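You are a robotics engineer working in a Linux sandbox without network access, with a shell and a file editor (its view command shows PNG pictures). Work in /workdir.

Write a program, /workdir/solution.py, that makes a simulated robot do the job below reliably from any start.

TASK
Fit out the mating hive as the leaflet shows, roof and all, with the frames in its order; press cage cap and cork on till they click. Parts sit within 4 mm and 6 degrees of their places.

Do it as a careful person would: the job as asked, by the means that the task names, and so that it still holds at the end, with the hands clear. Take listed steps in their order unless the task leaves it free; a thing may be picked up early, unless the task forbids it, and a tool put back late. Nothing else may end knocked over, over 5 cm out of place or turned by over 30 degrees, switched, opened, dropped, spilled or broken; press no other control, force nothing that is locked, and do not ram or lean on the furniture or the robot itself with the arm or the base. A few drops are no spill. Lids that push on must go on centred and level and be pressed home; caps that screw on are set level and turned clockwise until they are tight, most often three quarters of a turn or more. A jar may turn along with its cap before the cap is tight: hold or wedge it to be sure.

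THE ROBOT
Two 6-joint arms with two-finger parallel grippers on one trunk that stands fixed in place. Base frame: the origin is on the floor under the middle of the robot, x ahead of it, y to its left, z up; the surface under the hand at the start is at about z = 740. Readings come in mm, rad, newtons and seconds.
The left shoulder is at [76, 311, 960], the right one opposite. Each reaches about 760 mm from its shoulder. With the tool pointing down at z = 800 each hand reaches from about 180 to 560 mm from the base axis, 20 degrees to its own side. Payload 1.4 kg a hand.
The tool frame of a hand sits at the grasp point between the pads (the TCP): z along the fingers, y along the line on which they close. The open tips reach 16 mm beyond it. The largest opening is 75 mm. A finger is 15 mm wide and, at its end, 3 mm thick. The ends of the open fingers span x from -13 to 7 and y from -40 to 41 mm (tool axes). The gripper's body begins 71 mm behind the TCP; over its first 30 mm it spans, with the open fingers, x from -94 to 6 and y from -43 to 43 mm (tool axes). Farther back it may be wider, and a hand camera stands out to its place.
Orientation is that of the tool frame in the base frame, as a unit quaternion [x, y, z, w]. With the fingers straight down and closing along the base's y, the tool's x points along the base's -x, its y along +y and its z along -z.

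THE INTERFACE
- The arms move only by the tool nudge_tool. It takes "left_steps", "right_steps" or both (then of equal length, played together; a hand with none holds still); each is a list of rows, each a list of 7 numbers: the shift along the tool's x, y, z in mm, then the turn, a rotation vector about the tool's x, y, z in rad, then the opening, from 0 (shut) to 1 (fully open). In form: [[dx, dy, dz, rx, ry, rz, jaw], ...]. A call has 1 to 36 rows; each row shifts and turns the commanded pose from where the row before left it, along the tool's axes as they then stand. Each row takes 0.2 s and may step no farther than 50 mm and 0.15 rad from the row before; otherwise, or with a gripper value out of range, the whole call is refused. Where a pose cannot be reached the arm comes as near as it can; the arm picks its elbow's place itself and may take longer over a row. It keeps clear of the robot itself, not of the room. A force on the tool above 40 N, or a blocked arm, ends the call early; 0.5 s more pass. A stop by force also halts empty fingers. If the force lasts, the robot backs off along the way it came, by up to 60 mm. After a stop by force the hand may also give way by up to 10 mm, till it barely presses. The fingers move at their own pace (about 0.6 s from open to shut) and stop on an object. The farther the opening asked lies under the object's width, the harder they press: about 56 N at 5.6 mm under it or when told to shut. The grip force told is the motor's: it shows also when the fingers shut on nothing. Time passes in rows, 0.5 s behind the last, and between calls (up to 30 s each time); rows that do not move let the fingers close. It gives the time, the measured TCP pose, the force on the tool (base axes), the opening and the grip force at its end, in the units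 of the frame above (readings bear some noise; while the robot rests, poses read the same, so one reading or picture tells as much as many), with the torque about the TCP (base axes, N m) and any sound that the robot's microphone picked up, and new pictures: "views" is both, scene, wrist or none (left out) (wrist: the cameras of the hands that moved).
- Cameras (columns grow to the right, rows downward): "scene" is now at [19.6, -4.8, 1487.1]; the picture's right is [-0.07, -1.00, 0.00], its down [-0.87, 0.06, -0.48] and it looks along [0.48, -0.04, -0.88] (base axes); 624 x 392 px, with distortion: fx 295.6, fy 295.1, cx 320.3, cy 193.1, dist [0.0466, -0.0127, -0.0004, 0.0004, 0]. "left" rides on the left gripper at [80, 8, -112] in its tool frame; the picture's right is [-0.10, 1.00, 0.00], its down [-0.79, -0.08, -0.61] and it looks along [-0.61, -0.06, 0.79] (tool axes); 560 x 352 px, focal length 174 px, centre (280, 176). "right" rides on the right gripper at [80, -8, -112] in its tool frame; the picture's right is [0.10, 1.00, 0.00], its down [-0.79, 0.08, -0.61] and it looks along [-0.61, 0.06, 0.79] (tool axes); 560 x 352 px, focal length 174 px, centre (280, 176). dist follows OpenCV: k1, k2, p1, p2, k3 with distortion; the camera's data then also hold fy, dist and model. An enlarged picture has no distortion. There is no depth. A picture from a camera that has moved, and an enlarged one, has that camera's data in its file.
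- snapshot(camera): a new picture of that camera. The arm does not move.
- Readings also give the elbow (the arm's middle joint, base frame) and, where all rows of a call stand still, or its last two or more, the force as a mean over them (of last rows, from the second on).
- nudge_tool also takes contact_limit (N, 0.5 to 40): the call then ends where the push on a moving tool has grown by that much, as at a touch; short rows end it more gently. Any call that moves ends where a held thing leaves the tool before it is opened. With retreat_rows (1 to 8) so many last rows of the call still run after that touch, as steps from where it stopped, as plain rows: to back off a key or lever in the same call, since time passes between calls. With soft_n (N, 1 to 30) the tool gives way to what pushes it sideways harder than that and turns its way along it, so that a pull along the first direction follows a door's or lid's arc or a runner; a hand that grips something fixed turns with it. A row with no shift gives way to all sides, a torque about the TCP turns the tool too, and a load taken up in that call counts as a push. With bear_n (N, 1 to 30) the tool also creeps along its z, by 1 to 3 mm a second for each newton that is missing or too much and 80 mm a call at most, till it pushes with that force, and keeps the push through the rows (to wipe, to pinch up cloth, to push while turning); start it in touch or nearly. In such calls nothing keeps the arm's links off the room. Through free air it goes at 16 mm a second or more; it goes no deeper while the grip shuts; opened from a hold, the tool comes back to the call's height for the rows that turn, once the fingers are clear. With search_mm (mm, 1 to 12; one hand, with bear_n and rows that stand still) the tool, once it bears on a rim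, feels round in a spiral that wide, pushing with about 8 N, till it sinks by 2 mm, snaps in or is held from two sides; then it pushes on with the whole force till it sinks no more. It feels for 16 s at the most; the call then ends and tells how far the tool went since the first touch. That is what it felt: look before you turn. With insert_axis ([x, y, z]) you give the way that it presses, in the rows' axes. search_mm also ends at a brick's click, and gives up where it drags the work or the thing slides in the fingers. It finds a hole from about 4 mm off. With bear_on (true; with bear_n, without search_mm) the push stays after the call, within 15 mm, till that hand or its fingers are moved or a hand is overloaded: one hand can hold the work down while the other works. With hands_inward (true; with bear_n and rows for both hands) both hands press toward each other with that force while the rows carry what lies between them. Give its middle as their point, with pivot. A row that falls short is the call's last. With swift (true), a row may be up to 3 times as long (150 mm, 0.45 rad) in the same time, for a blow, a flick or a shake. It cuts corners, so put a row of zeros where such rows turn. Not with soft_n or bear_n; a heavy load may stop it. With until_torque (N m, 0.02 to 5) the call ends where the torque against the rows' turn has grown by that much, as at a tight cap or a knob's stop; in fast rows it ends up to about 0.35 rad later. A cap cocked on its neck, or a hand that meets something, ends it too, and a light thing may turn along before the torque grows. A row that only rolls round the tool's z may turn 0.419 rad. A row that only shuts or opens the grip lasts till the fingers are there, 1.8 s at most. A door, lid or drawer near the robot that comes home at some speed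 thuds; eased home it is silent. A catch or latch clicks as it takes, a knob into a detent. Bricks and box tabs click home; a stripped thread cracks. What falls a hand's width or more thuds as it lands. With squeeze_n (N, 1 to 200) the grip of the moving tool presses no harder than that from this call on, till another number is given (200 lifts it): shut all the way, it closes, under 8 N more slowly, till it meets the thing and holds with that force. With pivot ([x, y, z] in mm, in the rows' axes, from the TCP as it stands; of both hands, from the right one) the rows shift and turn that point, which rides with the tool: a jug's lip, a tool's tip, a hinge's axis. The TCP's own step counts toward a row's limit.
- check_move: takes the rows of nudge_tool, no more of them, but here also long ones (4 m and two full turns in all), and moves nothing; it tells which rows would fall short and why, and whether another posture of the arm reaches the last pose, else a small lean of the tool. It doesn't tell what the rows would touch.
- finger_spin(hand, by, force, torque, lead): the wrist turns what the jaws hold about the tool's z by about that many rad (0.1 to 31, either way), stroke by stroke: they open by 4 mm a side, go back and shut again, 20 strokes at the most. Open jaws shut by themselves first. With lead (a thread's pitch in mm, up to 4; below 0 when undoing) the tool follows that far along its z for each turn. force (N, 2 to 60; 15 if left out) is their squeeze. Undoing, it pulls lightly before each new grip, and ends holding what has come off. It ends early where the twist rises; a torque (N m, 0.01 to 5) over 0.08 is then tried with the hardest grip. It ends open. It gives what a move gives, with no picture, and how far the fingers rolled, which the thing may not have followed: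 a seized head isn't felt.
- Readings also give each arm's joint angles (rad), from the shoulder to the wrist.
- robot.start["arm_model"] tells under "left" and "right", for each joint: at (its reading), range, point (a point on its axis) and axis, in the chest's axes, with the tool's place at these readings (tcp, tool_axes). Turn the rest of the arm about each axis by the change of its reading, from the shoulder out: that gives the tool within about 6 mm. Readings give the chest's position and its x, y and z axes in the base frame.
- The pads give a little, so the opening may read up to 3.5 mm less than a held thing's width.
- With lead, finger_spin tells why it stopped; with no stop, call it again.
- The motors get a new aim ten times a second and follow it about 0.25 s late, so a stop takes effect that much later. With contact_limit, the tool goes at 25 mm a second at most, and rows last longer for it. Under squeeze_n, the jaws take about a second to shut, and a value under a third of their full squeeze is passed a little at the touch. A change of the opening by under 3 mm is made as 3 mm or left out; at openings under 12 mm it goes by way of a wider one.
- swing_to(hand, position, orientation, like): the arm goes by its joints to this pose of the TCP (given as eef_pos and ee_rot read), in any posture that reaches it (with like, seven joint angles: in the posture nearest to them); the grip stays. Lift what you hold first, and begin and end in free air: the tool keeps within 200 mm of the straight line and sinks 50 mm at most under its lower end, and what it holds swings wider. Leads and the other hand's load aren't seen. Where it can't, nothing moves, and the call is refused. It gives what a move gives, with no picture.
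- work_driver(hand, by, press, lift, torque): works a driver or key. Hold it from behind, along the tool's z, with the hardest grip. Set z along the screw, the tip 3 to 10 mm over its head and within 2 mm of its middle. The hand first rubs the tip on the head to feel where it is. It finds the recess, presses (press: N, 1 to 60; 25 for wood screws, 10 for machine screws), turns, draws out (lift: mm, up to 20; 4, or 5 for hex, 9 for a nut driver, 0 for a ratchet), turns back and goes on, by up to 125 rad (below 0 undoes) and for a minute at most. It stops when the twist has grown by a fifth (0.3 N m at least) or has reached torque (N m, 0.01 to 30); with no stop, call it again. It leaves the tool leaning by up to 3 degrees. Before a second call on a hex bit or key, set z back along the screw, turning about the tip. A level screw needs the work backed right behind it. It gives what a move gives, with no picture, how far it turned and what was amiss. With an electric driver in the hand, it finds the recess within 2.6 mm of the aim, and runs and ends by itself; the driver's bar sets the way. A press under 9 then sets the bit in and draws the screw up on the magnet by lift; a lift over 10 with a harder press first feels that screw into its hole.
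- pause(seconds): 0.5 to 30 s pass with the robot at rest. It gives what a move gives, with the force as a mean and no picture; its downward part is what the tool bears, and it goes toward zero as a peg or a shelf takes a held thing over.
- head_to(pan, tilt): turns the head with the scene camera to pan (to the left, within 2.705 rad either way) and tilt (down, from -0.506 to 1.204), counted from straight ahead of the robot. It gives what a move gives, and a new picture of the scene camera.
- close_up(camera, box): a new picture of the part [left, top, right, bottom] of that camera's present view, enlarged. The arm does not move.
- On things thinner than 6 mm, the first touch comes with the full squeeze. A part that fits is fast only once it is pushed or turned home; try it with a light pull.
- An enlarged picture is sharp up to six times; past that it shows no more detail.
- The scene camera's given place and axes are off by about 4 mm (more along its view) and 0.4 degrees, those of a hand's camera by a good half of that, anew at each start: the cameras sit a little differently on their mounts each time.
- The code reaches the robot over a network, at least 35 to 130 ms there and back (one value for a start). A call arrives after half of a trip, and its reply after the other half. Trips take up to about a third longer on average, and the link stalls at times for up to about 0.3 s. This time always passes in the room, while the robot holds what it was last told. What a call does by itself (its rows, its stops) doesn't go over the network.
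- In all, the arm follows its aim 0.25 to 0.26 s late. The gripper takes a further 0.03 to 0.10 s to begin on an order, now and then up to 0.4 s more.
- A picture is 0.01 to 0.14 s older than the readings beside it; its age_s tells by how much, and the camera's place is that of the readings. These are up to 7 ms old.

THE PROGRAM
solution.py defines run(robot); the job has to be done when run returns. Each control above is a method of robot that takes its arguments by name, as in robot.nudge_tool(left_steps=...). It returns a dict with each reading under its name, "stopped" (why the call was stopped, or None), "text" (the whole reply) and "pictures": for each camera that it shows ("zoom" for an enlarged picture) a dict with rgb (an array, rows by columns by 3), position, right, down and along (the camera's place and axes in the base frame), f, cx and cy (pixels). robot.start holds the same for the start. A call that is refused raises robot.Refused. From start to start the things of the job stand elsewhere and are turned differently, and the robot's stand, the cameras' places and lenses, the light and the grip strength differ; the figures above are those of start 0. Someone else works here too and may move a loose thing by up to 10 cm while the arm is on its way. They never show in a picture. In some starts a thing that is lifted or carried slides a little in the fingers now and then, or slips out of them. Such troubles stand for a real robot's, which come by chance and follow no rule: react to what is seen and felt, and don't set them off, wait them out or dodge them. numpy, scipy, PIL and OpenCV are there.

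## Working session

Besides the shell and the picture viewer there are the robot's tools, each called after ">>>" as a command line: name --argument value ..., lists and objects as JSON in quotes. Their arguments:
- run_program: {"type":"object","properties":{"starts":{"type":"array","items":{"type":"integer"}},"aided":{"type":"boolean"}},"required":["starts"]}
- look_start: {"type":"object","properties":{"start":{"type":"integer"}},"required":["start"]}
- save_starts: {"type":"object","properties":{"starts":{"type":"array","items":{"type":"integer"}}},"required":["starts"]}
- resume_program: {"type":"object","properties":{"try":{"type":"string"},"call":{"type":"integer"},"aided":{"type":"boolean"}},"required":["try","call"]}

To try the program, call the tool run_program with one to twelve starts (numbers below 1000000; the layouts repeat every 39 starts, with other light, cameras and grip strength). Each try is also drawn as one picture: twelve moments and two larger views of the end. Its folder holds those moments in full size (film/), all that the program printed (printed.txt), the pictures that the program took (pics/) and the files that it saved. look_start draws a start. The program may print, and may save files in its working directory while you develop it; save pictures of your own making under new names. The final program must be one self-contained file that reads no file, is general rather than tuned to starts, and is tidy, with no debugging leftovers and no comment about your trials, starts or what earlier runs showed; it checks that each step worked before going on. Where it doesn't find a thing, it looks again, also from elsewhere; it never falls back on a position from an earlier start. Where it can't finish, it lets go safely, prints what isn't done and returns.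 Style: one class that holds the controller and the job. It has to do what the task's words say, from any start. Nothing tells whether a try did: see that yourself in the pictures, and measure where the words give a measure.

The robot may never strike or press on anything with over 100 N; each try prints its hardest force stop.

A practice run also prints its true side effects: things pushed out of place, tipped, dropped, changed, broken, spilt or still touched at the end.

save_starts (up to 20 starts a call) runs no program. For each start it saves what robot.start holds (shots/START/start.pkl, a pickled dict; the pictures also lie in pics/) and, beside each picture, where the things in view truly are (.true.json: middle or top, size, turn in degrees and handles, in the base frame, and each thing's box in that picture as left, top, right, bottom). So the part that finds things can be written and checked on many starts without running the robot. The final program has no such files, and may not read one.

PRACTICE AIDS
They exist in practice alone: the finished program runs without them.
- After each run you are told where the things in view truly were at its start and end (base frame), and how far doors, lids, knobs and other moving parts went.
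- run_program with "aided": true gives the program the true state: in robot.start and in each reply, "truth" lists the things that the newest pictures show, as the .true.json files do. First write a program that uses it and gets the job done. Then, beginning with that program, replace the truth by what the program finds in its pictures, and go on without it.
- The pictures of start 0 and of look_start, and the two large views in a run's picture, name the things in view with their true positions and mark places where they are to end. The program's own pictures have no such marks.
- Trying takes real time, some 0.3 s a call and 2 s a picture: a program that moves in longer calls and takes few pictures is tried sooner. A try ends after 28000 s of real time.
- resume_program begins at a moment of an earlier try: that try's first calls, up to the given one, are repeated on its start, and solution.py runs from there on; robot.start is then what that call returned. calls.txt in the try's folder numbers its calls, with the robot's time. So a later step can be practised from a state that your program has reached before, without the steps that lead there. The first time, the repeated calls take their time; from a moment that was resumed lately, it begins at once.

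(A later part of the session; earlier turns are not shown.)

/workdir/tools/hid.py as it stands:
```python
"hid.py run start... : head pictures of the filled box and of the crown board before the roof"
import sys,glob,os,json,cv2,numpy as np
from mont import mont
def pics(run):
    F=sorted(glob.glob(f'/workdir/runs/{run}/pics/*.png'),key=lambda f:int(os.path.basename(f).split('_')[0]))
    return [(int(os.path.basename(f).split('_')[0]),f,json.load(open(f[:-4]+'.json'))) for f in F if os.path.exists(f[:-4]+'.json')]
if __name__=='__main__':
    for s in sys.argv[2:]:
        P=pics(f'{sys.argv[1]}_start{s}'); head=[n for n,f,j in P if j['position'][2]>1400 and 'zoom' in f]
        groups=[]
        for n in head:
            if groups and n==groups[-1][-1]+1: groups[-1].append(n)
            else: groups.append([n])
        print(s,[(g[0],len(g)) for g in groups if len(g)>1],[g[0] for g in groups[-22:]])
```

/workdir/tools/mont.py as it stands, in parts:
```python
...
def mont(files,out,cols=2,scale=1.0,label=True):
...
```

```bash
cd /workdir && cat src/62_slide.py src/77_slide.py
```

```text
# ---------------------------------------------------------------- sliding things over the table

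RUBS = {"box": 6.0, "rack": 3.5, "roof": 2.5}  # the force (N) that it takes
FINGERTIPS = np.concatenate([np.linspace(tip, root, 12) for tip, root in (  # balls that stand for the shut fingers
    ((3, 0, 13, 3), (-1, 0, -21, 9)), ((-3, 0, 13, 3), (-20, 0, -21, 12)), ((-9, 0, 7, 4), (-39, 0, -21, 9)))])
RAKE_GRIP = inverse(frame_of((0, 0, 79), X, -Z))  # held by its rod, the float reaches over a far thing and rakes it in
RAKE = carry_balls(RAKE_GRIP, np.array(
    [(x, y, 3.75, 3.75) for x, y in product(np.linspace(-13, 13, 4), np.linspace(-48, 48, 13)) if abs(x) > 12 or abs(y) > 47]
    + [(0, 0, z, 5.7) for z in range(12, 66, 9)]))
STRIDE, STRIDES_A_STAGE, STAGES = 2.5, 8, 6
RISING = pose(np.outer([0, 14, 32, 55], Z))
AIMING_ERRORS = pose([(0, 0, 0), (2, 2, -3), (-2, -2, 1)])
GYRATIONS = (0.8, 0.72, 0.9)  # how far out a thing may rub on the table, as a share of the way to its corners


def wrench_at(points, forces):
    return np.concatenate(np.broadcast_arrays(forces, np.cross(points, forces)), -1)


def drag_loads(kind, poses, points):
    """The wrench (base axes) that a hand must give at each of some points to slide a thing through poses."""
    feet = carry(poses, SHAPES[kind].hull)
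    rubs = RUBS[kind] * unit(np.gradient(feet, axis=0)) * [1, 1, 0]
    twisting = np.cross(feet - points[:, None], rubs).mean(1) * Z
    return wrench_at(points, rubs.mean(1)) + np.c_[0 * twisting, twisting]


def choose_stroke(kind, route, obstacles):
    """The hold that takes a thing farthest along a route; None if there is none."""
    grasps = grasps_of(kind)
    for count in np.unique(np.ceil(len(route) * np.array([0.1, 0.2, 0.3, 0.4, 0.5, 0.65, 0.8, 1])).astype(int).clip(2))[::-1]:
        way = route[:count]
        hold = best_hold(grasps, way, obstacles, rough_costs(grasps, [way[::-1]])[0])
        if hold:
            return hold
    return None


def touch(form, at, tools, pusher):
    """Where a pusher's balls come nearest to a thing: the gap, the point, and the direction in which they would press."""
    each, balls = np.arange(len(tools)), carry(tools, pusher[:, :3])
    local = np.float32((balls - at[..., None, :3, 3]) @ at[..., :3, :3])[:, :, None]
    toward = local.clip(*np.float32([form.middles - form.halves, form.middles + form.halves])) - local
    toward = toward.reshape(len(tools), len(pusher) * len(form.pieces), 3)
    apart = np.sqrt(np.einsum("nkj,nkj->nk", toward, toward)) - np.repeat(pusher[:, 3], len(form.pieces))
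    nearest = apart.argmin(1)
    toward = (at[..., :3, :3] @ toward[each, nearest, :, None])[..., 0]
    return apart[each, nearest], balls[each, nearest // len(form.pieces)] + toward, unit(toward)


def shoved(thing, tools, pusher, directions, gyration):
    """The poses of a thing at each stage of level strokes against its side; NaN once they ride over or under it, or tip it."""
    form, at, poses = thing.shape, np.tile(thing.at, (len(tools), 1, 1)), []
    gyration, tools = gyration * np.linalg.norm(form.half[:2] if thing.at[2, 2] > 0.9 else form.half), tools.copy()
    too_high = TABLE + 0.65 * np.ptp(corners_of(thing)[:, :2], axis=0).min()
    for _ in range(STAGES * STRIDES_A_STAGE):
        tools[:, :3, 3] += STRIDE * directions
        some = np.flatnonzero(np.isfinite(at[:, 0, 3]))
        gap, point, normal = touch(form, at[some], tools[some], pusher)
        some, gap, point, normal = (column[gap < 0] for column in (some, gap, point, normal))
        middle = carry(at[some], form.middle)
        lever = np.cross(Z, point - middle) / gyration
        sticking = directions[some] - lever * ((lever * directions[some]).sum(1) / (1 + (lever ** 2).sum(1)))[:, None]
        facing, wanted = (np.arctan2(v[:, 1], v[:, 0]) for v in (normal, sticking))
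        angle = facing + wrap(wanted - facing).clip(-0.4, 0.4)
        force = np.c_[np.cos(angle), np.sin(angle), 0 * angle]
        twist = (lever * force).sum(1)
        amount = -gap / ((force + lever * twist[:, None]) * normal).sum(1).clip(0.2)
        at[some] = pose(middle + amount[:, None] * force, np.outer(amount * twist / gyration, Z)) @ pose(-middle) @ at[some]
        at[some[(normal[:, 2] < -0.55) | (normal[:, 2] > 0.25) | (point[:, 2] > too_high)]] = np.nan
        poses.append(at.copy())
    return np.array(poses[STRIDES_A_STAGE - 1::STRIDES_A_STAGE])


def stroke_starts(thing, pusher, dice):
    """Random tool poses from above that put a pusher just beside a thing."""
    corners, count = corners_of(thing), 20000
    low, high = corners.min(0) + [-20, -20, 4.5], corners.max(0) + [20, 20, 0]
    azimuths, tilts, rolls = dice.uniform((0, 0, -1.8), (2 * np.pi, 1, 1.8), (count, 3)).T
    if pusher is RAKE:
        tilts, rolls = 0.35 + 0.6 * tilts, np.round(rolls / (90 * DEG)) * 90 * DEG
    tools = spin(Z, azimuths) @ spin(Y, np.pi - 75 * DEG * tilts ** 0.6) @ spin(Z, rolls)
    balls = carry(tools, pusher[:, :3])
    lowest = balls[np.arange(count), balls[..., 2].argmin(1)]
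    tools[:, :3, 3] = low + (high - low) * dice.random((count, 3)) ** [1, 1, 2] - lowest
    tools = tools[np.abs(gaps(carry_balls(tools, pusher), [thing]).min(1) - 9) < 3]
    balls = carry_balls(RISING @ tools[:, None], np.r_[hand_balls("left", 0), pusher])
    return tools[(gaps(balls, [thing], 6.0).min((1, 2)) > 3) & (over_table(balls[:, 0, :len(HAND)]) > 2)]


def random_strokes(thing, raking, dice):
    """Level strokes against a thing, with the rake or the shut fingers: tool poses, shifts, kinds, effects and costs."""
    pusher = RAKE if raking else FINGERTIPS
    tools = np.repeat(stroke_starts(thing, pusher, dice), 2, axis=0)
    turns, normals = spin(Z, dice.uniform(-1.3, 1.3, len(tools))), touch(thing.shape, thing.at, tools, pusher)[2]
    directions = unit((turns[:, :3, :3] @ normals[..., None])[..., 0] * [1, 1, 0])
    some = np.flatnonzero(raking * (directions * tools[:, :3, 2]).sum(1) < 0.3)[:6000 // len(thing.shape.pieces)]
    tools, directions = tools[some], directions[some]
    lifts = pose(upward(0, 0.07 * (corners_of(thing)[:, 2].max() - TABLE), 0))
    outcomes = np.array([shoved(thing, lift @ tools @ error, pusher, directions, gyration)
                         for lift, error, gyration in zip(lifts, AIMING_ERRORS, GYRATIONS)])
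    stages, some = np.nonzero(np.abs(np.diff(outcomes[0], axis=0, prepend=[0 * tools + thing.at])).max((-1, -2)) > 0.05)
    ends, lengths = outcomes[:, stages, some], STRIDE * STRIDES_A_STAGE * (stages + 1)
    spreads = np.linalg.norm(np.ptp(carry(ends, thing.shape.hull), axis=0), axis=-1).max(-1)
    columns = (tools[some], lengths[:, None] * directions[some], np.full(len(some), raking), ends[0] @ inverse(thing.at),
               3 + 7 * raking + lengths / 60 + spreads / 6)
    return [column[spreads < 40] for column in columns]


@cache
def strokes_of(kind, up):
    """Strokes for a thing that rests with one of its directions pointing up."""
    thing, dice = body(kind, resting(kind, unit(np.array(up)))), np.random.default_rng(0)
    thing.shape = shape([part for part in thing.shape.pieces if part.paint != PAINT["black"]])
    columns = [np.concatenate(column) for column in zip(*[random_strokes(thing, batch < 6, dice) for batch in range(16)])]
    tools, shifts, raking, changes, costs = (column[np.argsort(columns[-1])] for column in columns)
    return Record(kind=kind, rest=thing.at, tools=tools, shifts=shifts, raking=raking, changes=changes, costs=costs, alike=1)


def strokes_from(strokes, place, hand, with_rake):
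    """The numbers of the strokes that a hand reaches on a thing at a place, and what each costs there."""
    wrists = strokes.tools[:, :3, 3] - strokes.tools[:, :3, :3] @ WRIST_TO_TCP
    near = np.linalg.norm(wrists - carry(inverse(place), shoulder(hand)), axis=1) < 605
    some = np.flatnonzero(near & (with_rake | ~strokes.raking))
    some = some[::len(some) // 25000 + 1]
    some = some[solve(hand, place @ strokes.tools[some])[1] > 0.04]
    rooms = np.min([solve(hand, place @ pose(k * strokes.shifts[some]) @ strokes.tools[some])[1] for k in (0, 1)], axis=0)
    good = rooms > 0.04 + 0.04 * strokes.raking[some]
    return some[good], (strokes.costs[some] + 10 * (0.25 - rooms).clip(0))[good]


def clear_stroke(strokes, place, hand, numbers, obstacles):
    """The first of some strokes on a thing at a place that keeps clear of all else; None if none does."""
    shares = np.linspace(0, 1, 6)
    ways = place @ pose(shares[:, None] * strokes.shifts[numbers, None]) @ strokes.tools[numbers, None]
    tools = np.concatenate([ways, RISING[2:] @ ways[:, :1], RISING[2:] @ ways[:, -1:]], 1)
    postures, rooms = solve(hand, tools)
    balls = np.concatenate([carry_balls(tools, hand_balls(hand, 0)), arm_balls(hand, postures)[..., 4:, :]], -2)
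    rakes = np.where(strokes.raking[numbers, None], gaps(carry_balls(tools, RAKE[::2]), obstacles, 8.0).min(-1), 8)
    margins = np.min([gaps(balls, obstacles, 8.0).min(-1), rakes, off_robot(balls) - 10,
                      over_table(balls[..., 2 * len(FINGER):, :]), 150 * rooms], (0, 2))
    for number, way in zip(numbers[margins > 5], ways[margins > 5]):
        poses = place @ between(pose(), strokes.changes[number], shares) @ strokes.rest
        overlaps = (1 - gaps(carry_balls(poses, filling(strokes.kind)), obstacles, 1.0)).sum(1)
        if overlaps.max() < overlaps[0] + 2:
            return Record(hand=hand, raking=strokes.raking[number], way=way, poses=poses, options=strokes,
                          tool=strokes.tools[number], place=place @ strokes.changes[number])
    return None


def choose_shoves(thing, priors, obstacles, ground, with_rake):
    """Chains of strokes that each bring a thing to another place, the most promising first.

    priors tells what each grasp would cost each hand from then on.
    """
    strokes, grasps = strokes_of(thing.kind, tuple(thing.at[2, :3].round(2))), grasps_of(thing.kind)
    useful = [np.flatnonzero(row)[::row.sum() // 110 + 1] for row in np.isfinite(priors)]

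    def cells_of(places):
        return np.round(places[..., :2, 3] / 25) @ [1e4, 100] + np.round(heading(places) / (24 * DEG)) % 15

    def remoteness(places):
        return np.min([np.linalg.norm(places[..., :3, 3] - shoulder(hand), axis=-1) for hand in HANDS], axis=0).clip(620)

    def hopes(places):
        lacks = [50 * (0.25 - solve(hand, places[:, None] @ strokes.rest @ grasps.tools[some])[1]).clip(0) + row[some]
                 for hand, some, row in zip(HANDS, useful, priors)]
        return np.concatenate(lacks, 1).min(1) + ((off_table(places[:, None, :3, 3], ground) + 110).clip(0) / 15) ** 2

    place = pose(middle_of(thing) * [1, 1, 0], heading(thing.at @ inverse(strokes.rest)) * Z)
    queue, seen, chain, spent, trials = [], {cells_of(place)}, [], 0, 0
    while True:
        for hand in HANDS:
            numbers, costs = strokes_from(strokes, place, hand, with_rake)
            costs += (remoteness(place @ strokes.changes[numbers]) - remoteness(place)).clip(0) / 10
            numbers, costs = numbers[costs.argsort()], np.sort(costs)
            places = place @ strokes.changes[numbers]
            cells, firsts, which = np.unique(cells_of(places), return_index=True, return_inverse=True)
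            for k, hope in enumerate(hopes(places[firsts])):
                some = np.flatnonzero(which == k)
                some, cost = some[::len(some) // 25 + 1], spent + costs[some].mean()
                heappush(queue, (cost + hope, cells[k], id(chain), hand, cost, chain, place, numbers[some]))
        stroke = None
        while not stroke:
            if not queue or trials > 1500:
                return
            _, cell, _, hand, spent, chain, place, numbers = heappop(queue)
            if cell not in seen:
                stroke, trials = clear_stroke(strokes, place, hand, numbers, obstacles), trials + 1
        seen.add(cell)
        chain, place, trials = [*chain, stroke], stroke.place, trials + 12
        yield chain


def lanes_of(thing, actions):
    """Bodies that stand for the room which some strokes on a thing and some moves of it take up."""
    lanes = []
    for action in actions:
        if hasattr(action, "poses"):
            lanes += [body(thing.kind, at) for at in action.poses[1::2]] + [body("hand", at) for at in action.way[::-5]]
            lanes += [body("float", at @ RAKE_GRIP) for at in action.way[::-5] if action.raking]
        else:
            lanes += [body("hand", way[k] @ action.tool) for way in (action.leave, action.join) for k in (0, -1)]
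    return lanes


# ---------------------------------------------------------------- where the box and the rack should stand

CLEARING = {"roof": 40, "crown board": 25, "guard": 12, "landing board": 8, "cage": 7, "feeder": 6, "float": 5,
            "cap": 4, "cork": 4}
RACK_LEEWAY = 30  # how far from its place the rack may be left
HANDOVERS = {"roof": np.inf, "crown board": np.inf, "guard": 60}  # the cost of passing a thing to the other hand


def turned_about(thing):
    """Ways of a thing as it lies, were it turned all round at a handy place."""
    level = pose(middle_of(thing) * [-1, -1, 0]) @ thing.at
    return pose((400, 300, 0), np.outer(np.arange(12) * 30 * DEG, Z))[:, None] @ np.array([level, level])


def getting_costs(thing):
    """What it would cost each hand to get each grasp of a thing, be it by way of a stop."""
    grasps = grasps_of(thing.kind)
    farther = np.linalg.norm([middle_of(thing) - shoulder(hand) for hand in HANDS], axis=1)
    handover = np.where(farther > farther.min() + 40, HANDOVERS.get(thing.kind, 14), 0)
    pickable = np.isfinite(rough_costs(grasps, turned_about(body(thing.kind, rests_of(thing.kind)[0])))).any((0, 1))
    costs = np.minimum(rough_costs(grasps, [pose(upward(0, 30)) @ thing.at])[0],
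                       np.where(pickable, handover[:, None] + 8 + grasps.costs, np.inf))
    return np.repeat(costs.reshape(2, -1, grasps.alike).min(2), grasps.alike, axis=1)


def need(kind, way, priors, fitted):
    """A way in the box's axes, some grasps that suit it, and what each costs each hand wherever the box stands."""
    grasps, some = grasps_of(kind), np.flatnonzero(np.isfinite(priors).any(0))
    margins = gaps(carry_balls(way[0] @ grasps.tools[some], hand_balls("left", grasps.widths[some] + 9)), fitted).min(1)
    chosen = np.random.default_rng(0).permutation(np.flatnonzero(margins > 1))[:200]
    some = some[chosen]
    return Record(way=way, priors=priors[:, some] + crowding(margins[chosen]), fitted=fitted,
                  grasps=Record(tools=grasps.tools[some], widths=grasps.widths[some], costs=grasps.costs[some]))


def needs_of(things):
    """The needs of the parts that are still to be fitted or are apt to work loose."""
    needs, fitted = [], {"box": body("box", pose())}
    for part in STEPS:
        thing, base = things.get(part.name), fitted[part.base].at
        if thing and (not thing.base or part in STEPS[:2]):
            needs.append(need(part.kind, base @ part.way, getting_costs(thing), list(fitted.values())))
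        if part.name == "guard":
            anywhere = np.zeros((2, len(grasps_of(part.kind).tools)))
            needs.append(need(part.kind, way_home(part), anywhere, list(fitted.values())))
        fitted[part.name] = body(part.kind, base @ part.seat)
    return needs


def floor_gaps(kind, poses, thing):
    """How far a thing stands from the floor that another one would cover in some poses."""
    form, balls = SHAPES[kind], carry_balls(thing.at, filling(thing.kind))
    balls = balls[balls[:, 2] < TABLE + 150]
    outside = np.abs(carry(inverse(poses), balls[:, :3])[..., :2] - form.middle[:2]) - form.half[:2]
    return (np.linalg.norm(outside.clip(0), axis=-1) + outside.max(-1).clip(max=0) - balls[:, 3]).min(-1, initial=np.inf)


def smoothed(route):
    """A route with its corners rounded off."""
    fine = np.concatenate([route[:1]] + [between(a, b, np.array([0.5, 1])) for a, b in zip(route, route[1:])])
    return np.array([fine[0], *[between(a, b, 0.5) for a, b in zip(fine, fine[2:])], fine[-1]])


def off_place(kind, poses, place):
    """How far the corners of a thing in some poses lie, at most, from where they would be in another."""
    return np.linalg.norm(carry(poses, SHAPES[kind].hull) - carry(place, SHAPES[kind].hull), axis=-1).max(-1)


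def slides_of(first, things, ground, staying):
    """Poses on a grid to which the box or the rack might be slid, what it costs to get to each, and the routes.

    Most other things can be cleared away at a price, unless they are staying.
    """
    others = [thing for thing in things if thing is not first and not thing.base]
    sweepers = [first] + [thing for thing in things if thing.kind == "landing board" and thing.base == first.name]
    prices = np.array([1000 if among(thing, staying) else (CLEARING | {"box": 30}).get(thing.kind, 1000) for thing in others])
    offsets = np.stack(np.meshgrid(np.arange(-10, 6), np.arange(-9, 10), np.arange(30), indexing="ij"), -1)
    numbers = np.arange(offsets[..., 0].size).reshape(offsets.shape[:3])
    offsets, start = offsets.reshape(-1, 3), numbers[10, 9, 0]
    poses = pose(first.at[:3, 3] + offsets * [20, 20, 0], np.outer(heading(first.at) + 12 * DEG * offsets[:, 2], Z))
    apart = np.min([[floor_gaps(own.kind, poses @ inverse(first.at) @ own.at, thing) for thing in others]
                    for own in sweepers], axis=0)
    blocked, feet = apart < np.minimum(apart[:, [start]] - 1, 7), carry(poses, first.shape.hull)
    too_near = (off_table(feet, ground) > -10) | (feet[..., 0].min(1) < 225)
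    links = []
    for shift in product((-1, 0, 1), repeat=3):
        ends = np.roll(numbers, shift, (0, 1, 2)).ravel()
        lengths = 0.01 + 0.3 * np.linalg.norm(shift) + prices @ (blocked[:, ends] & ~blocked) + 1000 * too_near[ends]
        links.append(np.c_[lengths, numbers.ravel(), ends][np.abs(offsets[ends] - offsets)[:, :2].max(1) < 2])
    lengths, *pairs = np.concatenate(links).T
    totals, before = dijkstra(csr_matrix((lengths, np.array(pairs, int))), indices=start, return_predecessors=True)

    def route_to(node):
        route = [node]
        while route[0] != start:
            route.insert(0, before[route[0]])
        return Record(route=poses[route], blockers=[thing for thing, hit in zip(others, blocked[:, route].any(1)) if hit])

    return Record(poses=poses, totals=totals + 4 * (totals > 0), even=offsets.sum(1) % 2 == 0, route_to=route_to,
                  others=others, prices=prices)


def routes_near(thing, home, slides):
    """Routes for the box or the rack, with the things in their way; first those that end handily near a place."""
    off, turns = off_place(thing.kind, slides.poses, home), np.abs(heading(slides.poses @ inverse(home)))
    totals = slides.totals + off / 8 + (thing.kind == "rack") * 100 * (turns + (off > RACK_LEEWAY))
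    while totals.min() < 200:
        node = totals.argmin()
        yield slides.route_to(node)
        totals[off_place(thing.kind, slides.poses, slides.poses[node]) < (25 if thing.kind == "rack" else 65)] = np.inf


def choose_stand(things, ground, staying, poor, kept_clear=()):
    """A route for the box to where its parts can be fitted best, and the things in its way.

    Some things can't give way, and some stands have proved poor.
    """
    slides = slides_of(things["box"], things.values(), ground, staying)
    poses, others = slides.poses, slides.others
    intruding = np.any([floor_gaps("box", poses, lane) < 5 for lane in kept_clear], axis=0)
    totals = slides.totals + 2000 * intruding * (slides.totals > 0) + 500 * intruding
    totals += sum(60 * (off_place("box", poses, stand) < 70) for stand in poor)
    if not all(things[part.name].base for part in STEPS[:2]):
        totals += slides.prices.clip(max=60) @ np.array([floor_gaps("apron", poses, thing) < 0 for thing in others])
    nodes, needs = np.flatnonzero(slides.even & (totals < totals[slides.even].min() + 100)), needs_of(things)
    hopeless = 15 if kept_clear else 150

    def rough(want, nodes):
        costs = rough_costs(want.grasps, poses[nodes, None] @ want.way) + want.priors
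        return costs.min((1, 2), initial=np.inf).clip(max=hopeless)

    for want in needs:
        totals[nodes] += rough(want, nodes)
        nodes = nodes[totals[nodes] < totals[nodes].min() + 40]
    lasting, best, least = [thing for thing in others if CLEARING.get(thing.kind, 1000) > 20], None, np.inf
    for node in sorted(nodes, key=totals.__getitem__)[:80]:
        for want in needs:
            if totals[node] < least and want.way[0, 2, 3] < 60 and want.way[0, 1, 3] < -60:
                hive = [body(thing.kind, poses[node] @ thing.at) for thing in want.fitted]
                hold = best_hold(want.grasps, poses[node] @ want.way, lasting + hive, want.priors)
                totals[node] += min(hold.cost if hold else np.inf, hopeless) - rough(want, [node])[0]
        if totals[node] < least:
            best, least = node, totals[node]
    return slides.route_to(best)



    # ------------------------------------------------------------ sliding

    def drag(self, thing, route):
        """Pinches a thing and slides it along as much of a route as one hold allows."""
        stroke = choose_stroke(thing.kind, route, self.obstacles(thing) + self.riders(thing)[1:])
        if not stroke:
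            raise RuntimeError(f"no hand can slide the {thing.name}")
        arm = self.pinch(thing, stroke)
        grip = inverse(tool_of(arm)) @ thing.at
        try:
            self.glide(arm, stroke.join[1:] @ inverse(grip), 8,
                       lambda tools: drag_loads(thing.kind, tools @ grip, carry(tools, 10 * Z)))
        finally:
            at = tool_of(arm) @ grip
            self.shift(thing, pose((*at[:2, 3], TABLE), heading(at) * Z))
        self.let_go(arm, stroke.openings[1])
        self.sight(arm, thing)

    def sweep(self, arm, thing, stroke, way):
        """Makes a stroke against a thing: leads the shut fingers, or what they hold, along a way."""
        self.at_hand = stroke.options, stroke.tool
        way, change = inverse(thing.at) @ way, inverse(stroke.poses[0]) @ stroke.poses[-1]

        def tools():
            return thing.at @ way @ inverse(arm.grip) if arm.held else thing.at @ way

        self.travel(arm, RISING[-1] @ tools()[0], 0)
        self.sight(arm, thing, with_head=bool(arm.held))
        way = tools()
        tip = carry(arm.grip, 0 * Z) if arm.held else 12 * Z
        shift, weights = (way[-1] - way[0])[:3, 3], miss_weights(Z, 1.3, 30 if arm.held else 15)
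        direction, length = unit(shift), np.linalg.norm(shift)
        self.glide(arm, [RISING[1] @ way[0]], 8)
        self.settle(arm, RISING[1] @ way[0], tip, weights, 2, 3)
        self.glide(arm, way[:1], 5, no_loads)
        for mark in between(way[0], way[-1], np.r_[np.arange(4, length, 12) / length, 1, 1]):
            mend = correction(arm, mark, tip, weights)
            if mend.miss > 45:
                break
            self.nudge(arm, np.linspace(arm.aim, mend.aim, 3)[1:])
        start, thing.at = thing.at, thing.at @ change
        self.relax(arm)
        self.glide(arm, pose(-10 * direction) @ RISING[[0, 1, 3]] @ tool_of(arm), leeway=ROUGHLY)
        result = self.look(arm, with_head=True, unsure=thing, guesses=between(start, thing.at, [0.75, 0.5, 0]))
        if support(result, thing) < WELL_BORNE + 0.15:
            self.refind(thing, result.views, 70)
        if mismatch(thing.kind, thing.at, start) < mismatch(thing.kind, thing.at, start @ change):
            shun(*self.at_hand, 6)

    def shove(self, thing, stroke):
        """Moves a thing with a stroke; where that takes the rake, the float may have to be brought to hand first."""
        if not stroke.raking:
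            self.sweep(self.arms[stroke.hand], thing, stroke, stroke.way)
            return
        rake, self.at_hand = self.things["float"], (stroke.options, stroke.tool)
        obstacles, lanes = self.obstacles(rake), lanes_of(thing, [stroke])
        backward = np.r_[RISING[-1:] @ stroke.way[-1], stroke.way[::-1]] @ RAKE_GRIP
        moves = choose_moves(grasps_of(rake.kind), lifting_way(rake.kind, rake.at, obstacles), [backward],
                             partial(self.stops_for, rake, lanes, 4), obstacles, self.ground)
        if not moves:
            if lifting_cost(rake, obstacles) < np.inf or not self.clear_away(rake, lanes, [thing]):
                shun(stroke.options, stroke.tool, 15)
        elif len(moves) > 1:
            self.move_to_stop(rake, moves[0])
        else:
            arm = self.take(rake, moves[0])
            self.sweep(arm, thing, stroke, moves[0].join[:0:-1])
            self.set_down(arm, self.way_down(arm), moves[0].openings[0])
```

```bash
cd /workdir/tools && python3 - <<'EOF'
from hid import *
R='/workdir/runs/043_start250/pics/'
mont([R+n+'.png' for n in '170_zoom 187_zoom 222_zoom 237_zoom 302_zoom 319_zoom'.split()],'../view/a.png',2)
EOF
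cat ../src/60_plan.py
```

```text
# ---------------------------------------------------------------- clearances

ROBOT = body("robot", pose())


def gaps(balls, bodies, far=40.0):
    """Distance from each ball to the nearest body, up to a limit."""
    flat = np.array(balls.reshape(-1, 4).T, np.float32, order="C")
    points, radii, least = flat[:3], flat[3], np.full(flat.shape[1], far, np.float32)
    for thing in bodies:
        form, corners = thing.shape, np.float32(corners_of(thing))[..., None]
        near = np.flatnonzero(np.maximum(corners.min(0) - points, points - corners.max(0)).max(0) < least + radii)
        if len(near):
            local = np.float32(thing.at[:3, :3].T @ (points[:, near] - thing.at[:3, 3:]))
            offsets = np.abs(local[:, None] - np.float32(form.middles.T[..., None]))
            offsets[0, form.round] = np.hypot(offsets[0, form.round], offsets[1, form.round])
            offsets[1, form.round] = 0
            outside = offsets - np.float32(form.halves.T[..., None])
            distance = np.sqrt((np.maximum(outside, 0) ** 2).sum(0)) + np.minimum(outside.max(0), 0)
            least[near] = np.minimum(least[near], distance.min(0) - radii[near])
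    return least.reshape(balls.shape[:-1])


def over_table(balls):
    return (balls[..., 2] - balls[..., 3] - TABLE).min(-1)


def off_table(points, ground):
    """How far points reach beyond the lines that bound the table's top."""
    return (points[..., :2] @ ground[:, :2].T + ground[:, 2]).max((-1, -2))


def off_robot(balls):
    """How far the balls stay from where the robot's guard against itself begins."""
    return gaps(np.concatenate([balls[..., :3], balls[..., 3:].clip(20)], -1), [ROBOT]).min(-1)


@cache
def filling(kind):
    """Balls that fill a thing's outline."""
    form = SHAPES[kind]
    counts = np.ceil(2 * form.half / np.clip(form.half.max() / 3.5, 12, 30)).astype(int)
    cell = form.half / counts
    middles = np.array(list(product(*[np.linspace(-h, h, n) for h, n in zip(form.half - cell, counts)]))) + form.middle
    balls = np.c_[middles, np.full(len(middles), 0.8 * np.linalg.norm(cell))]
    return balls[gaps(balls, [body(kind, pose())]) < 0]


# ---------------------------------------------------------------- grasps

def all_round(middle, width, cost):
    return [(middle, np.array([np.cos(a), np.sin(a), 0]), width, cost) for a in np.arange(6) * np.pi / 6]


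# Where the fingers may pinch a thing: the middle, the line of closing, the width, and how poor a hold it is.
FRAME_PINCHES = [((0, 0, 87), X, 19, 0), ((0, 22, 87), X, 19, 1.5), ((0, 67, 89), Z, 10, 5), ((0, 54, 50), X, 19, 6)]
PINCHES = {
    "box": ([((x, 0, 120), X, 14.4, 0) for x in (-111.8, 111.8)]
            + [((x, y, 110), Y, 14.5, 1) for x in (-80, -10, 75) for y in (-72.7, 72.7)]),
    "rack": [((x, 68.5, 89), Y, 11, abs(x) / 60) for x in (-117, -80, -40, 0, 40, 80, 117)],
    "guard": ([((0, -17, 47), X, 12, 0), ((0, -21, 52), X, 12, 0.5)]
              + [((side * x, -2, z), Y, 4, 0.5) for x, z in ((22, 46), (31, 38), (32, 48)) for side in (1, -1)]),
    "landing board": [((0, -30, 19), X, 14, 0), ((0, -30, 19), Y, 14, 0.3)],
    "foundation frame": FRAME_PINCHES, "brood frame": FRAME_PINCHES, "honey frame": FRAME_PINCHES,
    "feeder": [((0, 0, 84), X, 46, 0), ((21.25, 0, 82), X, 3.5, 0.5), ((21.25, -20, 82), X, 3.5, 1.5),
               ((21.25, 20, 82), X, 3.5, 1.5), ((0, 66, 89), Z, 10, 4)],
    "float": all_round((0, 0, 78), 11.4, 0) + all_round((0, 0, 40), 11.4, 1),
    "crown board": [((x, 0, 18), Y, 11, abs(x) / 20) for x in (-25, 0, 25)],
    "cage": ([((0, 0, 62), X, 18, 0), ((0, 13, 62), X, 18, 1), ((0, 0, 62), Y, 40, 0.5), ((0, 10, 40), X, 12, 1),
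              ((0, 0, 30), Y, 34, 1)] + all_round((0, 0, 69), 11.4, 1)),
    "cap": [((0, 0, 8), X, 19, 0), ((0, 0, 6), Z, 12, 1)],
    "cork": [((0, 0, 18), X, 35.6, 0), ((0, 0, 12), Z, 24, 1)],
    "roof": [((0, 0, 57), Y, 17, 0), ((14, 0, 57), Y, 17, 2)]}
PAD = np.array([(x, 0, z, 0) for x in np.arange(-5, 6, 2) for z in np.arange(-5, 16, 2)], float)
SPARE_OPENINGS = np.array([9, 15, 26])
BACKING = pose(np.outer([0, 14, 32, 55], -Z))
HANDS = list(SIDE)
CAMERA_SIGHT = np.array([-0.58, 0, 0.81])
LINE_OF_SIGHT = np.linspace((16, 0, -22, 1), (66, 0, -92, 1), 14)
CARE = {"cork": 3, "cage": 1.5, "cap": 1.5}  # how much more a good view counts where these are fitted
DETOUR = 6  # the cost of setting a thing down on its way


@cache
def grasps_of(kind):
    """Tool poses in a thing's own axes that pinch it well; those that its symmetry makes alike share a row."""
    options = []
    for middle, axis, width, cost in PINCHES[kind]:
        for angle, flip, shallow in product(np.arange(30) * 12 * DEG, (1, -1), (1, 6, 10, 13)):
            along = carry(spin(axis, angle), X if axis[2] else Z)
            options.append((frame_of(middle - shallow * along, flip * axis, along), width, cost))
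    tools, widths, costs = (np.array(column) for column in zip(*options))
    itself = [body(kind, pose())]
    own = gaps(carry_balls(tools[:, None] @ BACKING, hand_balls("left", widths[:, None] + 8)), itself, 4.0).min((1, 2))
    pads = PAD + np.multiply.outer(widths[:, None] / 2 - 1.2, [0, 1, 0, 0])
    area = 4 * (gaps(carry_balls(tools, pads), itself, 1.0) < 0).sum(1)
    keep = (own > 2) & (area >= 36)
    tools = likenesses(kind) @ tools[keep, None]
    return Record(tools=tools.reshape(-1, 4, 4), alike=tools.shape[1], care=CARE.get(kind, 0),
                  widths=np.repeat(widths[keep], tools.shape[1]),
                  costs=np.repeat(costs[keep] + (4 - own[keep]) / 2 + 130 / area[keep], tools.shape[1]))


def shun(options, tool, cost=3):
    """Makes the grasps or strokes dearer that resemble one which has failed."""
    offsets = inverse(tool) @ options.tools
    near = np.exp(-(turn_of(offsets) ** 2).sum(1) / 0.3 ** 2 - (offsets[:, :3, 3] ** 2).sum(1) / 15 ** 2)
    options.costs = options.costs + cost * np.repeat(near.reshape(-1, options.alike).max(1), options.alike)


def strain(room):
    """The cost of coming close to a joint's limit."""
    return np.where(room > 0.05, 2 * ((0.3 - room).clip(0) / 0.2) ** 2 + ((0.12 - room).clip(0) / 0.03) ** 2, np.inf)


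def crowding(margin):
    """The cost of coming close to another thing."""
    return np.where(margin > 1, ((8 - margin).clip(0) / 4) ** 2 + (3.5 - margin).clip(0) ** 2, np.inf)


def awkwardness(tools):
    """The cost of fingers that lean, and of a camera that looks at them from low down."""
    return 1 + tools[..., 2, 2] + 7 * (0.6 + tools[..., 2, :3] @ CAMERA_SIGHT).clip(0)


def rough_costs(grasps, ways):
    """For each way (poses of a thing, from its rest outward), hand and grasp: a cost that heeds only reach and table."""
    costs, heights = np.full((len(ways), 2, len(grasps.tools)), np.inf), {}
    for row, way in zip(costs, ways):
        level = way[0, 2].round(3).tobytes()
        if level not in heights:
            heights[level] = over_table(carry_balls(way[0] @ grasps.tools, hand_balls("left", grasps.widths + 9)))
        above = np.flatnonzero(heights[level] > 0.5)
        for side, hand in enumerate(HANDS):
            some = above[solve(hand, way[0] @ grasps.tools[above])[1] > 0.05]
            tools = np.array([way[0] @ grasps.tools[some] @ BACKING[-1], *(way[[0, -1], None] @ grasps.tools[some])])
            row[side, some] = strain(solve(hand, tools)[1].min(0)) + grasps.costs[some] + awkwardness(tools[1])
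    return costs


def exact_costs(tools, widths, way, hand, obstacles, doubt):
    """What nearness to other things adds to the cost of grasps, and the best opening for each; the way may be off by doubt."""
    empty, laden = way[0] @ tools[:, None] @ BACKING, way @ tools[:, None]
    q, room = solve(hand, np.concatenate([empty, laden], 1))
    links = arm_balls(hand, q)[..., 4:, :]

    def hands(poses, spare):
        return carry_balls(poses, hand_balls(hand, widths[:, None] + spare))

    def clearance(balls):
        return gaps(balls, obstacles, 13.0 + doubt).min((1, 2)) - doubt

    margins = np.array([np.minimum(clearance(hands(empty, spare)), spare / 2) for spare in SPARE_OPENINGS])
    margin = np.minimum(margins.max(0), np.minimum(clearance(hands(laden, 0)), clearance(links) - 4))
    balls = np.concatenate([hands(np.concatenate([empty, laden], 1), 9), links], 2)
    own = off_robot(balls).min(1)
    allowed = (own > 3) & (room.min(1) > 0.05) & (over_table(balls[:, :, 2 * len(FINGER):]).min(1) > 6)
    spare = SPARE_OPENINGS[(margins + 0.02 * SPARE_OPENINGS[:, None]).argmax(0)]
    unseen = gaps(carry_balls(laden[:, 0], LINE_OF_SIGHT), obstacles, 1.0).min(1) < 0
    return np.where(allowed, crowding(margin) + ((40 - own).clip(0) / 10) ** 2 + 4 * unseen, np.inf), widths + spare


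def refine(costs, openings, merits, grasps, way, obstacles, doubt=0):
    """Makes the most promising rough costs (by hand and grasp) of a way exact; those then have an opening."""
    for side, hand in enumerate(HANDS):
        if not openings[side].any():
            some = np.flatnonzero(np.isfinite(costs[side]))
            balls = carry_balls(way[0] @ grasps.tools[some], hand_balls(hand, grasps.widths[some] + 9))
            costs[side, some[(gaps(balls, obstacles, 2.0).min(1) < 1) | (off_robot(balls) < 3)]] = np.inf
    merits = np.where(openings > 0, np.inf, costs + merits)
    sides, best = np.unravel_index(np.argsort(merits, axis=None)[:min(30, np.isfinite(merits).sum())], merits.shape)
    for side in set(sides):
        some = best[sides == side]
        extra, openings[side, some] = exact_costs(grasps.tools[some], grasps.widths[some], way, HANDS[side], obstacles, doubt)
        costs[side, some] += extra


def best_hold(grasps, way, obstacles, priors=0.0):
    """The hand and grasp that suit a way best, given what each costs beforehand; None if none will do."""
    costs = rough_costs(grasps, [way])[0] + priors
    openings = np.zeros_like(costs)
    while np.isfinite(costs).any():
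        side, index = np.unravel_index(costs.argmin(), costs.shape)
        if openings[side, index]:
            return Record(hand=HANDS[side], tool=grasps.tools[index], width=grasps.widths[index], leave=way, join=way,
                          openings=[openings[side, index]] * 2, cost=costs[side, index])
        refine(costs, openings, 0, grasps, way, obstacles)
    return None


def choose_moves(grasps, start, goals, stops, obstacles, ground):
    """The best chain of moves that takes a thing from a way to one of the goals, if need be by some stops.

    Each move tells the hand, the grasp, the ways that it leaves and joins, and the opening at both.
    """
    def first_costs(some):
        risks = ((off_table(np.array([way[:1, :3, 3] for way in some]), ground) + 130).clip(0) / 50) ** 2
        return rough_costs(grasps, some).reshape(len(some), -1, grasps.alike) + risks[:, None, None]

    ways, count = [start, *goals], len(grasps.tools)
    ends, costs = np.arange(1, len(ways)), first_costs(ways)
    if len(goals) == 1:
        costs[1] += np.tile(grasps.care * awkwardness(goals[0][0] @ grasps.tools), 2).reshape(costs[1].shape)
    openings, moves, least = np.zeros_like(costs), None, np.inf

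    def best_chain(length):
        layers = [np.array([0])] + [np.arange(ends[-1] + 1, len(ways))] * (length - 1) + [ends]
        least, reached, holding = costs.min(2), [np.zeros(1)], []
        for here, there in zip(layers, layers[1:]):
            holding.append((reached[-1][:, None] + least[here]).min(0))
            reached.append((holding[-1] + least[there]).min(1))
        row, chain = ends[reached[-1].argmin()], []
        for layer, held, before in zip(layers[-2::-1], holding[::-1], reached[-2::-1]):
            hold = (held + least[row]).argmin()
            chain.insert(0, (layer[(before + least[layer, hold]).argmin()], row, hold))
            row = chain[0][0]
        return reached[-1].min(), chain

    def move(source, target, hold):
        options = [hold * grasps.alike + costs[row, hold].argmin() for row in (source, target)]
        first, second = (grasps.tools[option % count] for option in options)
        return Record(hand=HANDS[options[0] // count], tool=first, width=grasps.widths[options[0] % count],
                      leave=ways[source], join=ways[target] @ second @ inverse(first),
                      openings=[openings[row].ravel()[option] for row, option in zip((source, target), options)],
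                      cost=costs[[source, target], hold].min(1).sum())

    for length in (1, 2, 3) if goals else ():
        if moves and least < costs[0].min() + costs[ends].min() + (DETOUR + 2.5) * (length - 1):
            break
        if length == 2:
            more = stops() if np.isfinite(costs[0]).any() and np.isfinite(costs[1:]).any() else []
            if not more:
                break
            ways, costs = ways + more, np.r_[costs, first_costs(more)]
            openings = np.r_[openings, np.zeros_like(costs[-len(more):])]
        for _ in range(120):
            total, chain = best_chain(length)
            if total + DETOUR * (length - 1) >= least:
                break
            unsure = [(row, other) for *rows, hold in chain for row, other in (rows, rows[::-1])
                      if not openings[row, hold, costs[row, hold].argmin()]]
            if not unsure:
                moves, least = [move(*link) for link in chain], total + DETOUR * (length - 1)
            for row, other in unsure:
                merits = np.repeat(costs[other].min(1), grasps.alike).reshape(2, count)
                refine(costs[row].reshape(2, count), openings[row].reshape(2, count), merits, grasps, ways[row], obstacles,
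                       4 * (row > ends[-1]))
    return moves


def price(moves):
    return sum(move.cost + DETOUR for move in moves) - DETOUR if moves else np.inf


def lifting_cost(thing, obstacles):
    hold = best_hold(grasps_of(thing.kind), lifting_way(thing.kind, thing.at, obstacles), obstacles)
    return hold.cost if hold else np.inf


def roomiest(tool, hand, opening, obstacles):
    """A pose just beside a grasp, to which the open fingers have the most room on their way."""
    shifts = np.array(list(product(range(-6, 7, 2), range(-3, 4), [0])))
    balls = carry_balls((tool @ pose(shifts))[:, None] @ pose(np.outer(range(0, 33, 4), -Z)), hand_balls(hand, opening))
    margins = np.minimum(gaps(balls, obstacles, 7.0).min((1, 2)), over_table(balls).min(1) + 3)
    return tool @ pose(shifts[np.argmax(margins - 0.3 * np.linalg.norm(shifts, axis=1))])


def lifting_way(kind, at, obstacles):
    """Poses straight up from a thing's rest till it is clear of what stands around it."""
    heights = np.arange(30, 160, 14)
    clear = gaps(carry_balls(pose(np.outer(heights, Z)) @ at, filling(kind)), obstacles).min(1) > 5
    return pose(np.outer(np.linspace(0, heights[clear.argmax()], 4), Z)) @ at


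def free_stops(kind, rest, obstacles, kept_clear, ground):
    """Ways to set a thing down in one of its rests where the table is free."""
    spots = np.array(list(product(np.arange(230, 700, 20), np.arange(-660, 661, 20), [0])))
    turned = spin(Z, np.arange(0, full_turn(kind, rest), 30 * DEG)) @ rest
    balls = carry_balls(pose(spots)[:, None] @ turned, filling(kind))
    room = np.minimum(gaps(balls, obstacles, 60.0).min(-1), gaps(balls, kept_clear, 60.0).min(-1) + 12)
    reach = np.min([np.abs(np.linalg.norm((spots - shoulder(hand))[:, :2], axis=1) - 400) for hand in HANDS], axis=0)
    merit = np.where((off_table(balls, ground) < -20) & (room > 15), room - (reach[:, None] - 80).clip(0) / 4, -np.inf)
    stops = []
    while np.isfinite(merit).any() and len(stops) < 200:
        best = merit.max(1).argmax()
        stops += [pose(np.outer([0, 12, 30], Z) + spots[best]) @ at for at in turned[np.isfinite(merit[best])]]
        merit[np.linalg.norm(spots - spots[best], axis=1) < 70] = -np.inf
    return stops


# ---------------------------------------------------------------- paths through free air

def span(hand, first, second):
    """A measure (mm) of the way between two postures."""
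    levers = np.array([480, 480, 400, 330, 300, 260])
    return np.linalg.norm((first - second) * levers, axis=-1)


def find_path(hand, start, end, clearance, dice):
    """Postures from start to end whose straight joins keep clear; clearance gives the margin of postures."""
    def clear(firsts, seconds):
        counts = (span(hand, firsts, seconds) / 18).astype(int) + 2
        join = np.repeat(np.arange(len(counts)), counts)
        shares = np.concatenate([np.linspace(0, 1, count) for count in counts])[:, None]
        postures = firsts[join] + shares * (seconds - firsts)[join]
        needed = np.minimum(*(margin + wanted / 140 * span(hand, postures, q) - 1.5 for margin, q in zip(at_ends, (start, end))))
        return np.bincount(join, clearance(postures) < needed.clip(max=wanted)) == 0

    def grow(tree):
        """Adds branches, mostly upward ones, to a list of paths."""
        stems = [tree[k] for k in dice.integers(len(tree), size=100)]
        tips = np.array([stem[-1] for stem in stems])
        tools, wander = forward(hand, tips), dice.uniform(0, 1, (100, 1)) ** 2
        turned = pose(turn=0.45 * wander * dice.normal(size=(100, 3))) @ tools
        turned[:, :3, 3] = tools[:, :3, 3] + 80 * wander * dice.normal(size=(100, 3)) + np.outer(dice.uniform(0, 180, 100), Z)
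        postures, room = solve(hand, turned)
        postures[room < 0.06] = tips[room < 0.06] + 0.15 * dice.normal(size=((room < 0.06).sum(), 6))
        good = (solve(hand, forward(hand, postures))[1] > 0.06) & clear(tips, postures)
        tree += [np.r_[stems[k], postures[[k]]] for k in np.flatnonzero(good)]

    def length(path):
        return span(hand, path[:-1], path[1:]).sum() + 40 * len(path)

    def shortened(path):
        skip = np.flatnonzero(clear(np.tile(path[0], (len(path) - 1, 1)), path[1:])).max(initial=0) + 1
        return np.r_[path[:1], shortened(path[skip:])] if skip < len(path) - 1 else path[[0, -1]]

    at_ends, outs, ins = clearance(np.array([start, end])), [start[None]], [end[None]]
    for wanted in (28, 28, 28, 28, 14, 14, 14, 7, 7, 7, 7, 3, 3, 3):
        firsts, seconds = (np.array([path[-1] for path in tree]) for tree in (outs, ins))
        joins = span(hand, firsts[:, None], seconds)
        totals = np.add.outer(*([length(path) for path in tree] for tree in (outs, ins))) + joins
        some = np.r_[np.argsort(totals, axis=None)[:30], np.argsort(joins, axis=None)[:20], dice.permutation(joins.size)[:25]]
        for batch in np.array_split(sorted(set(some), key=totals.item), len(some) // 15 + 1):
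            first, second = np.unravel_index(batch, totals.shape)
            for k in np.flatnonzero(clear(firsts[first], seconds[second]))[:1]:
                return shortened(np.r_[outs[first[k]], ins[second[k]][::-1]])
        grow(outs)
        grow(ins)
    return None
```

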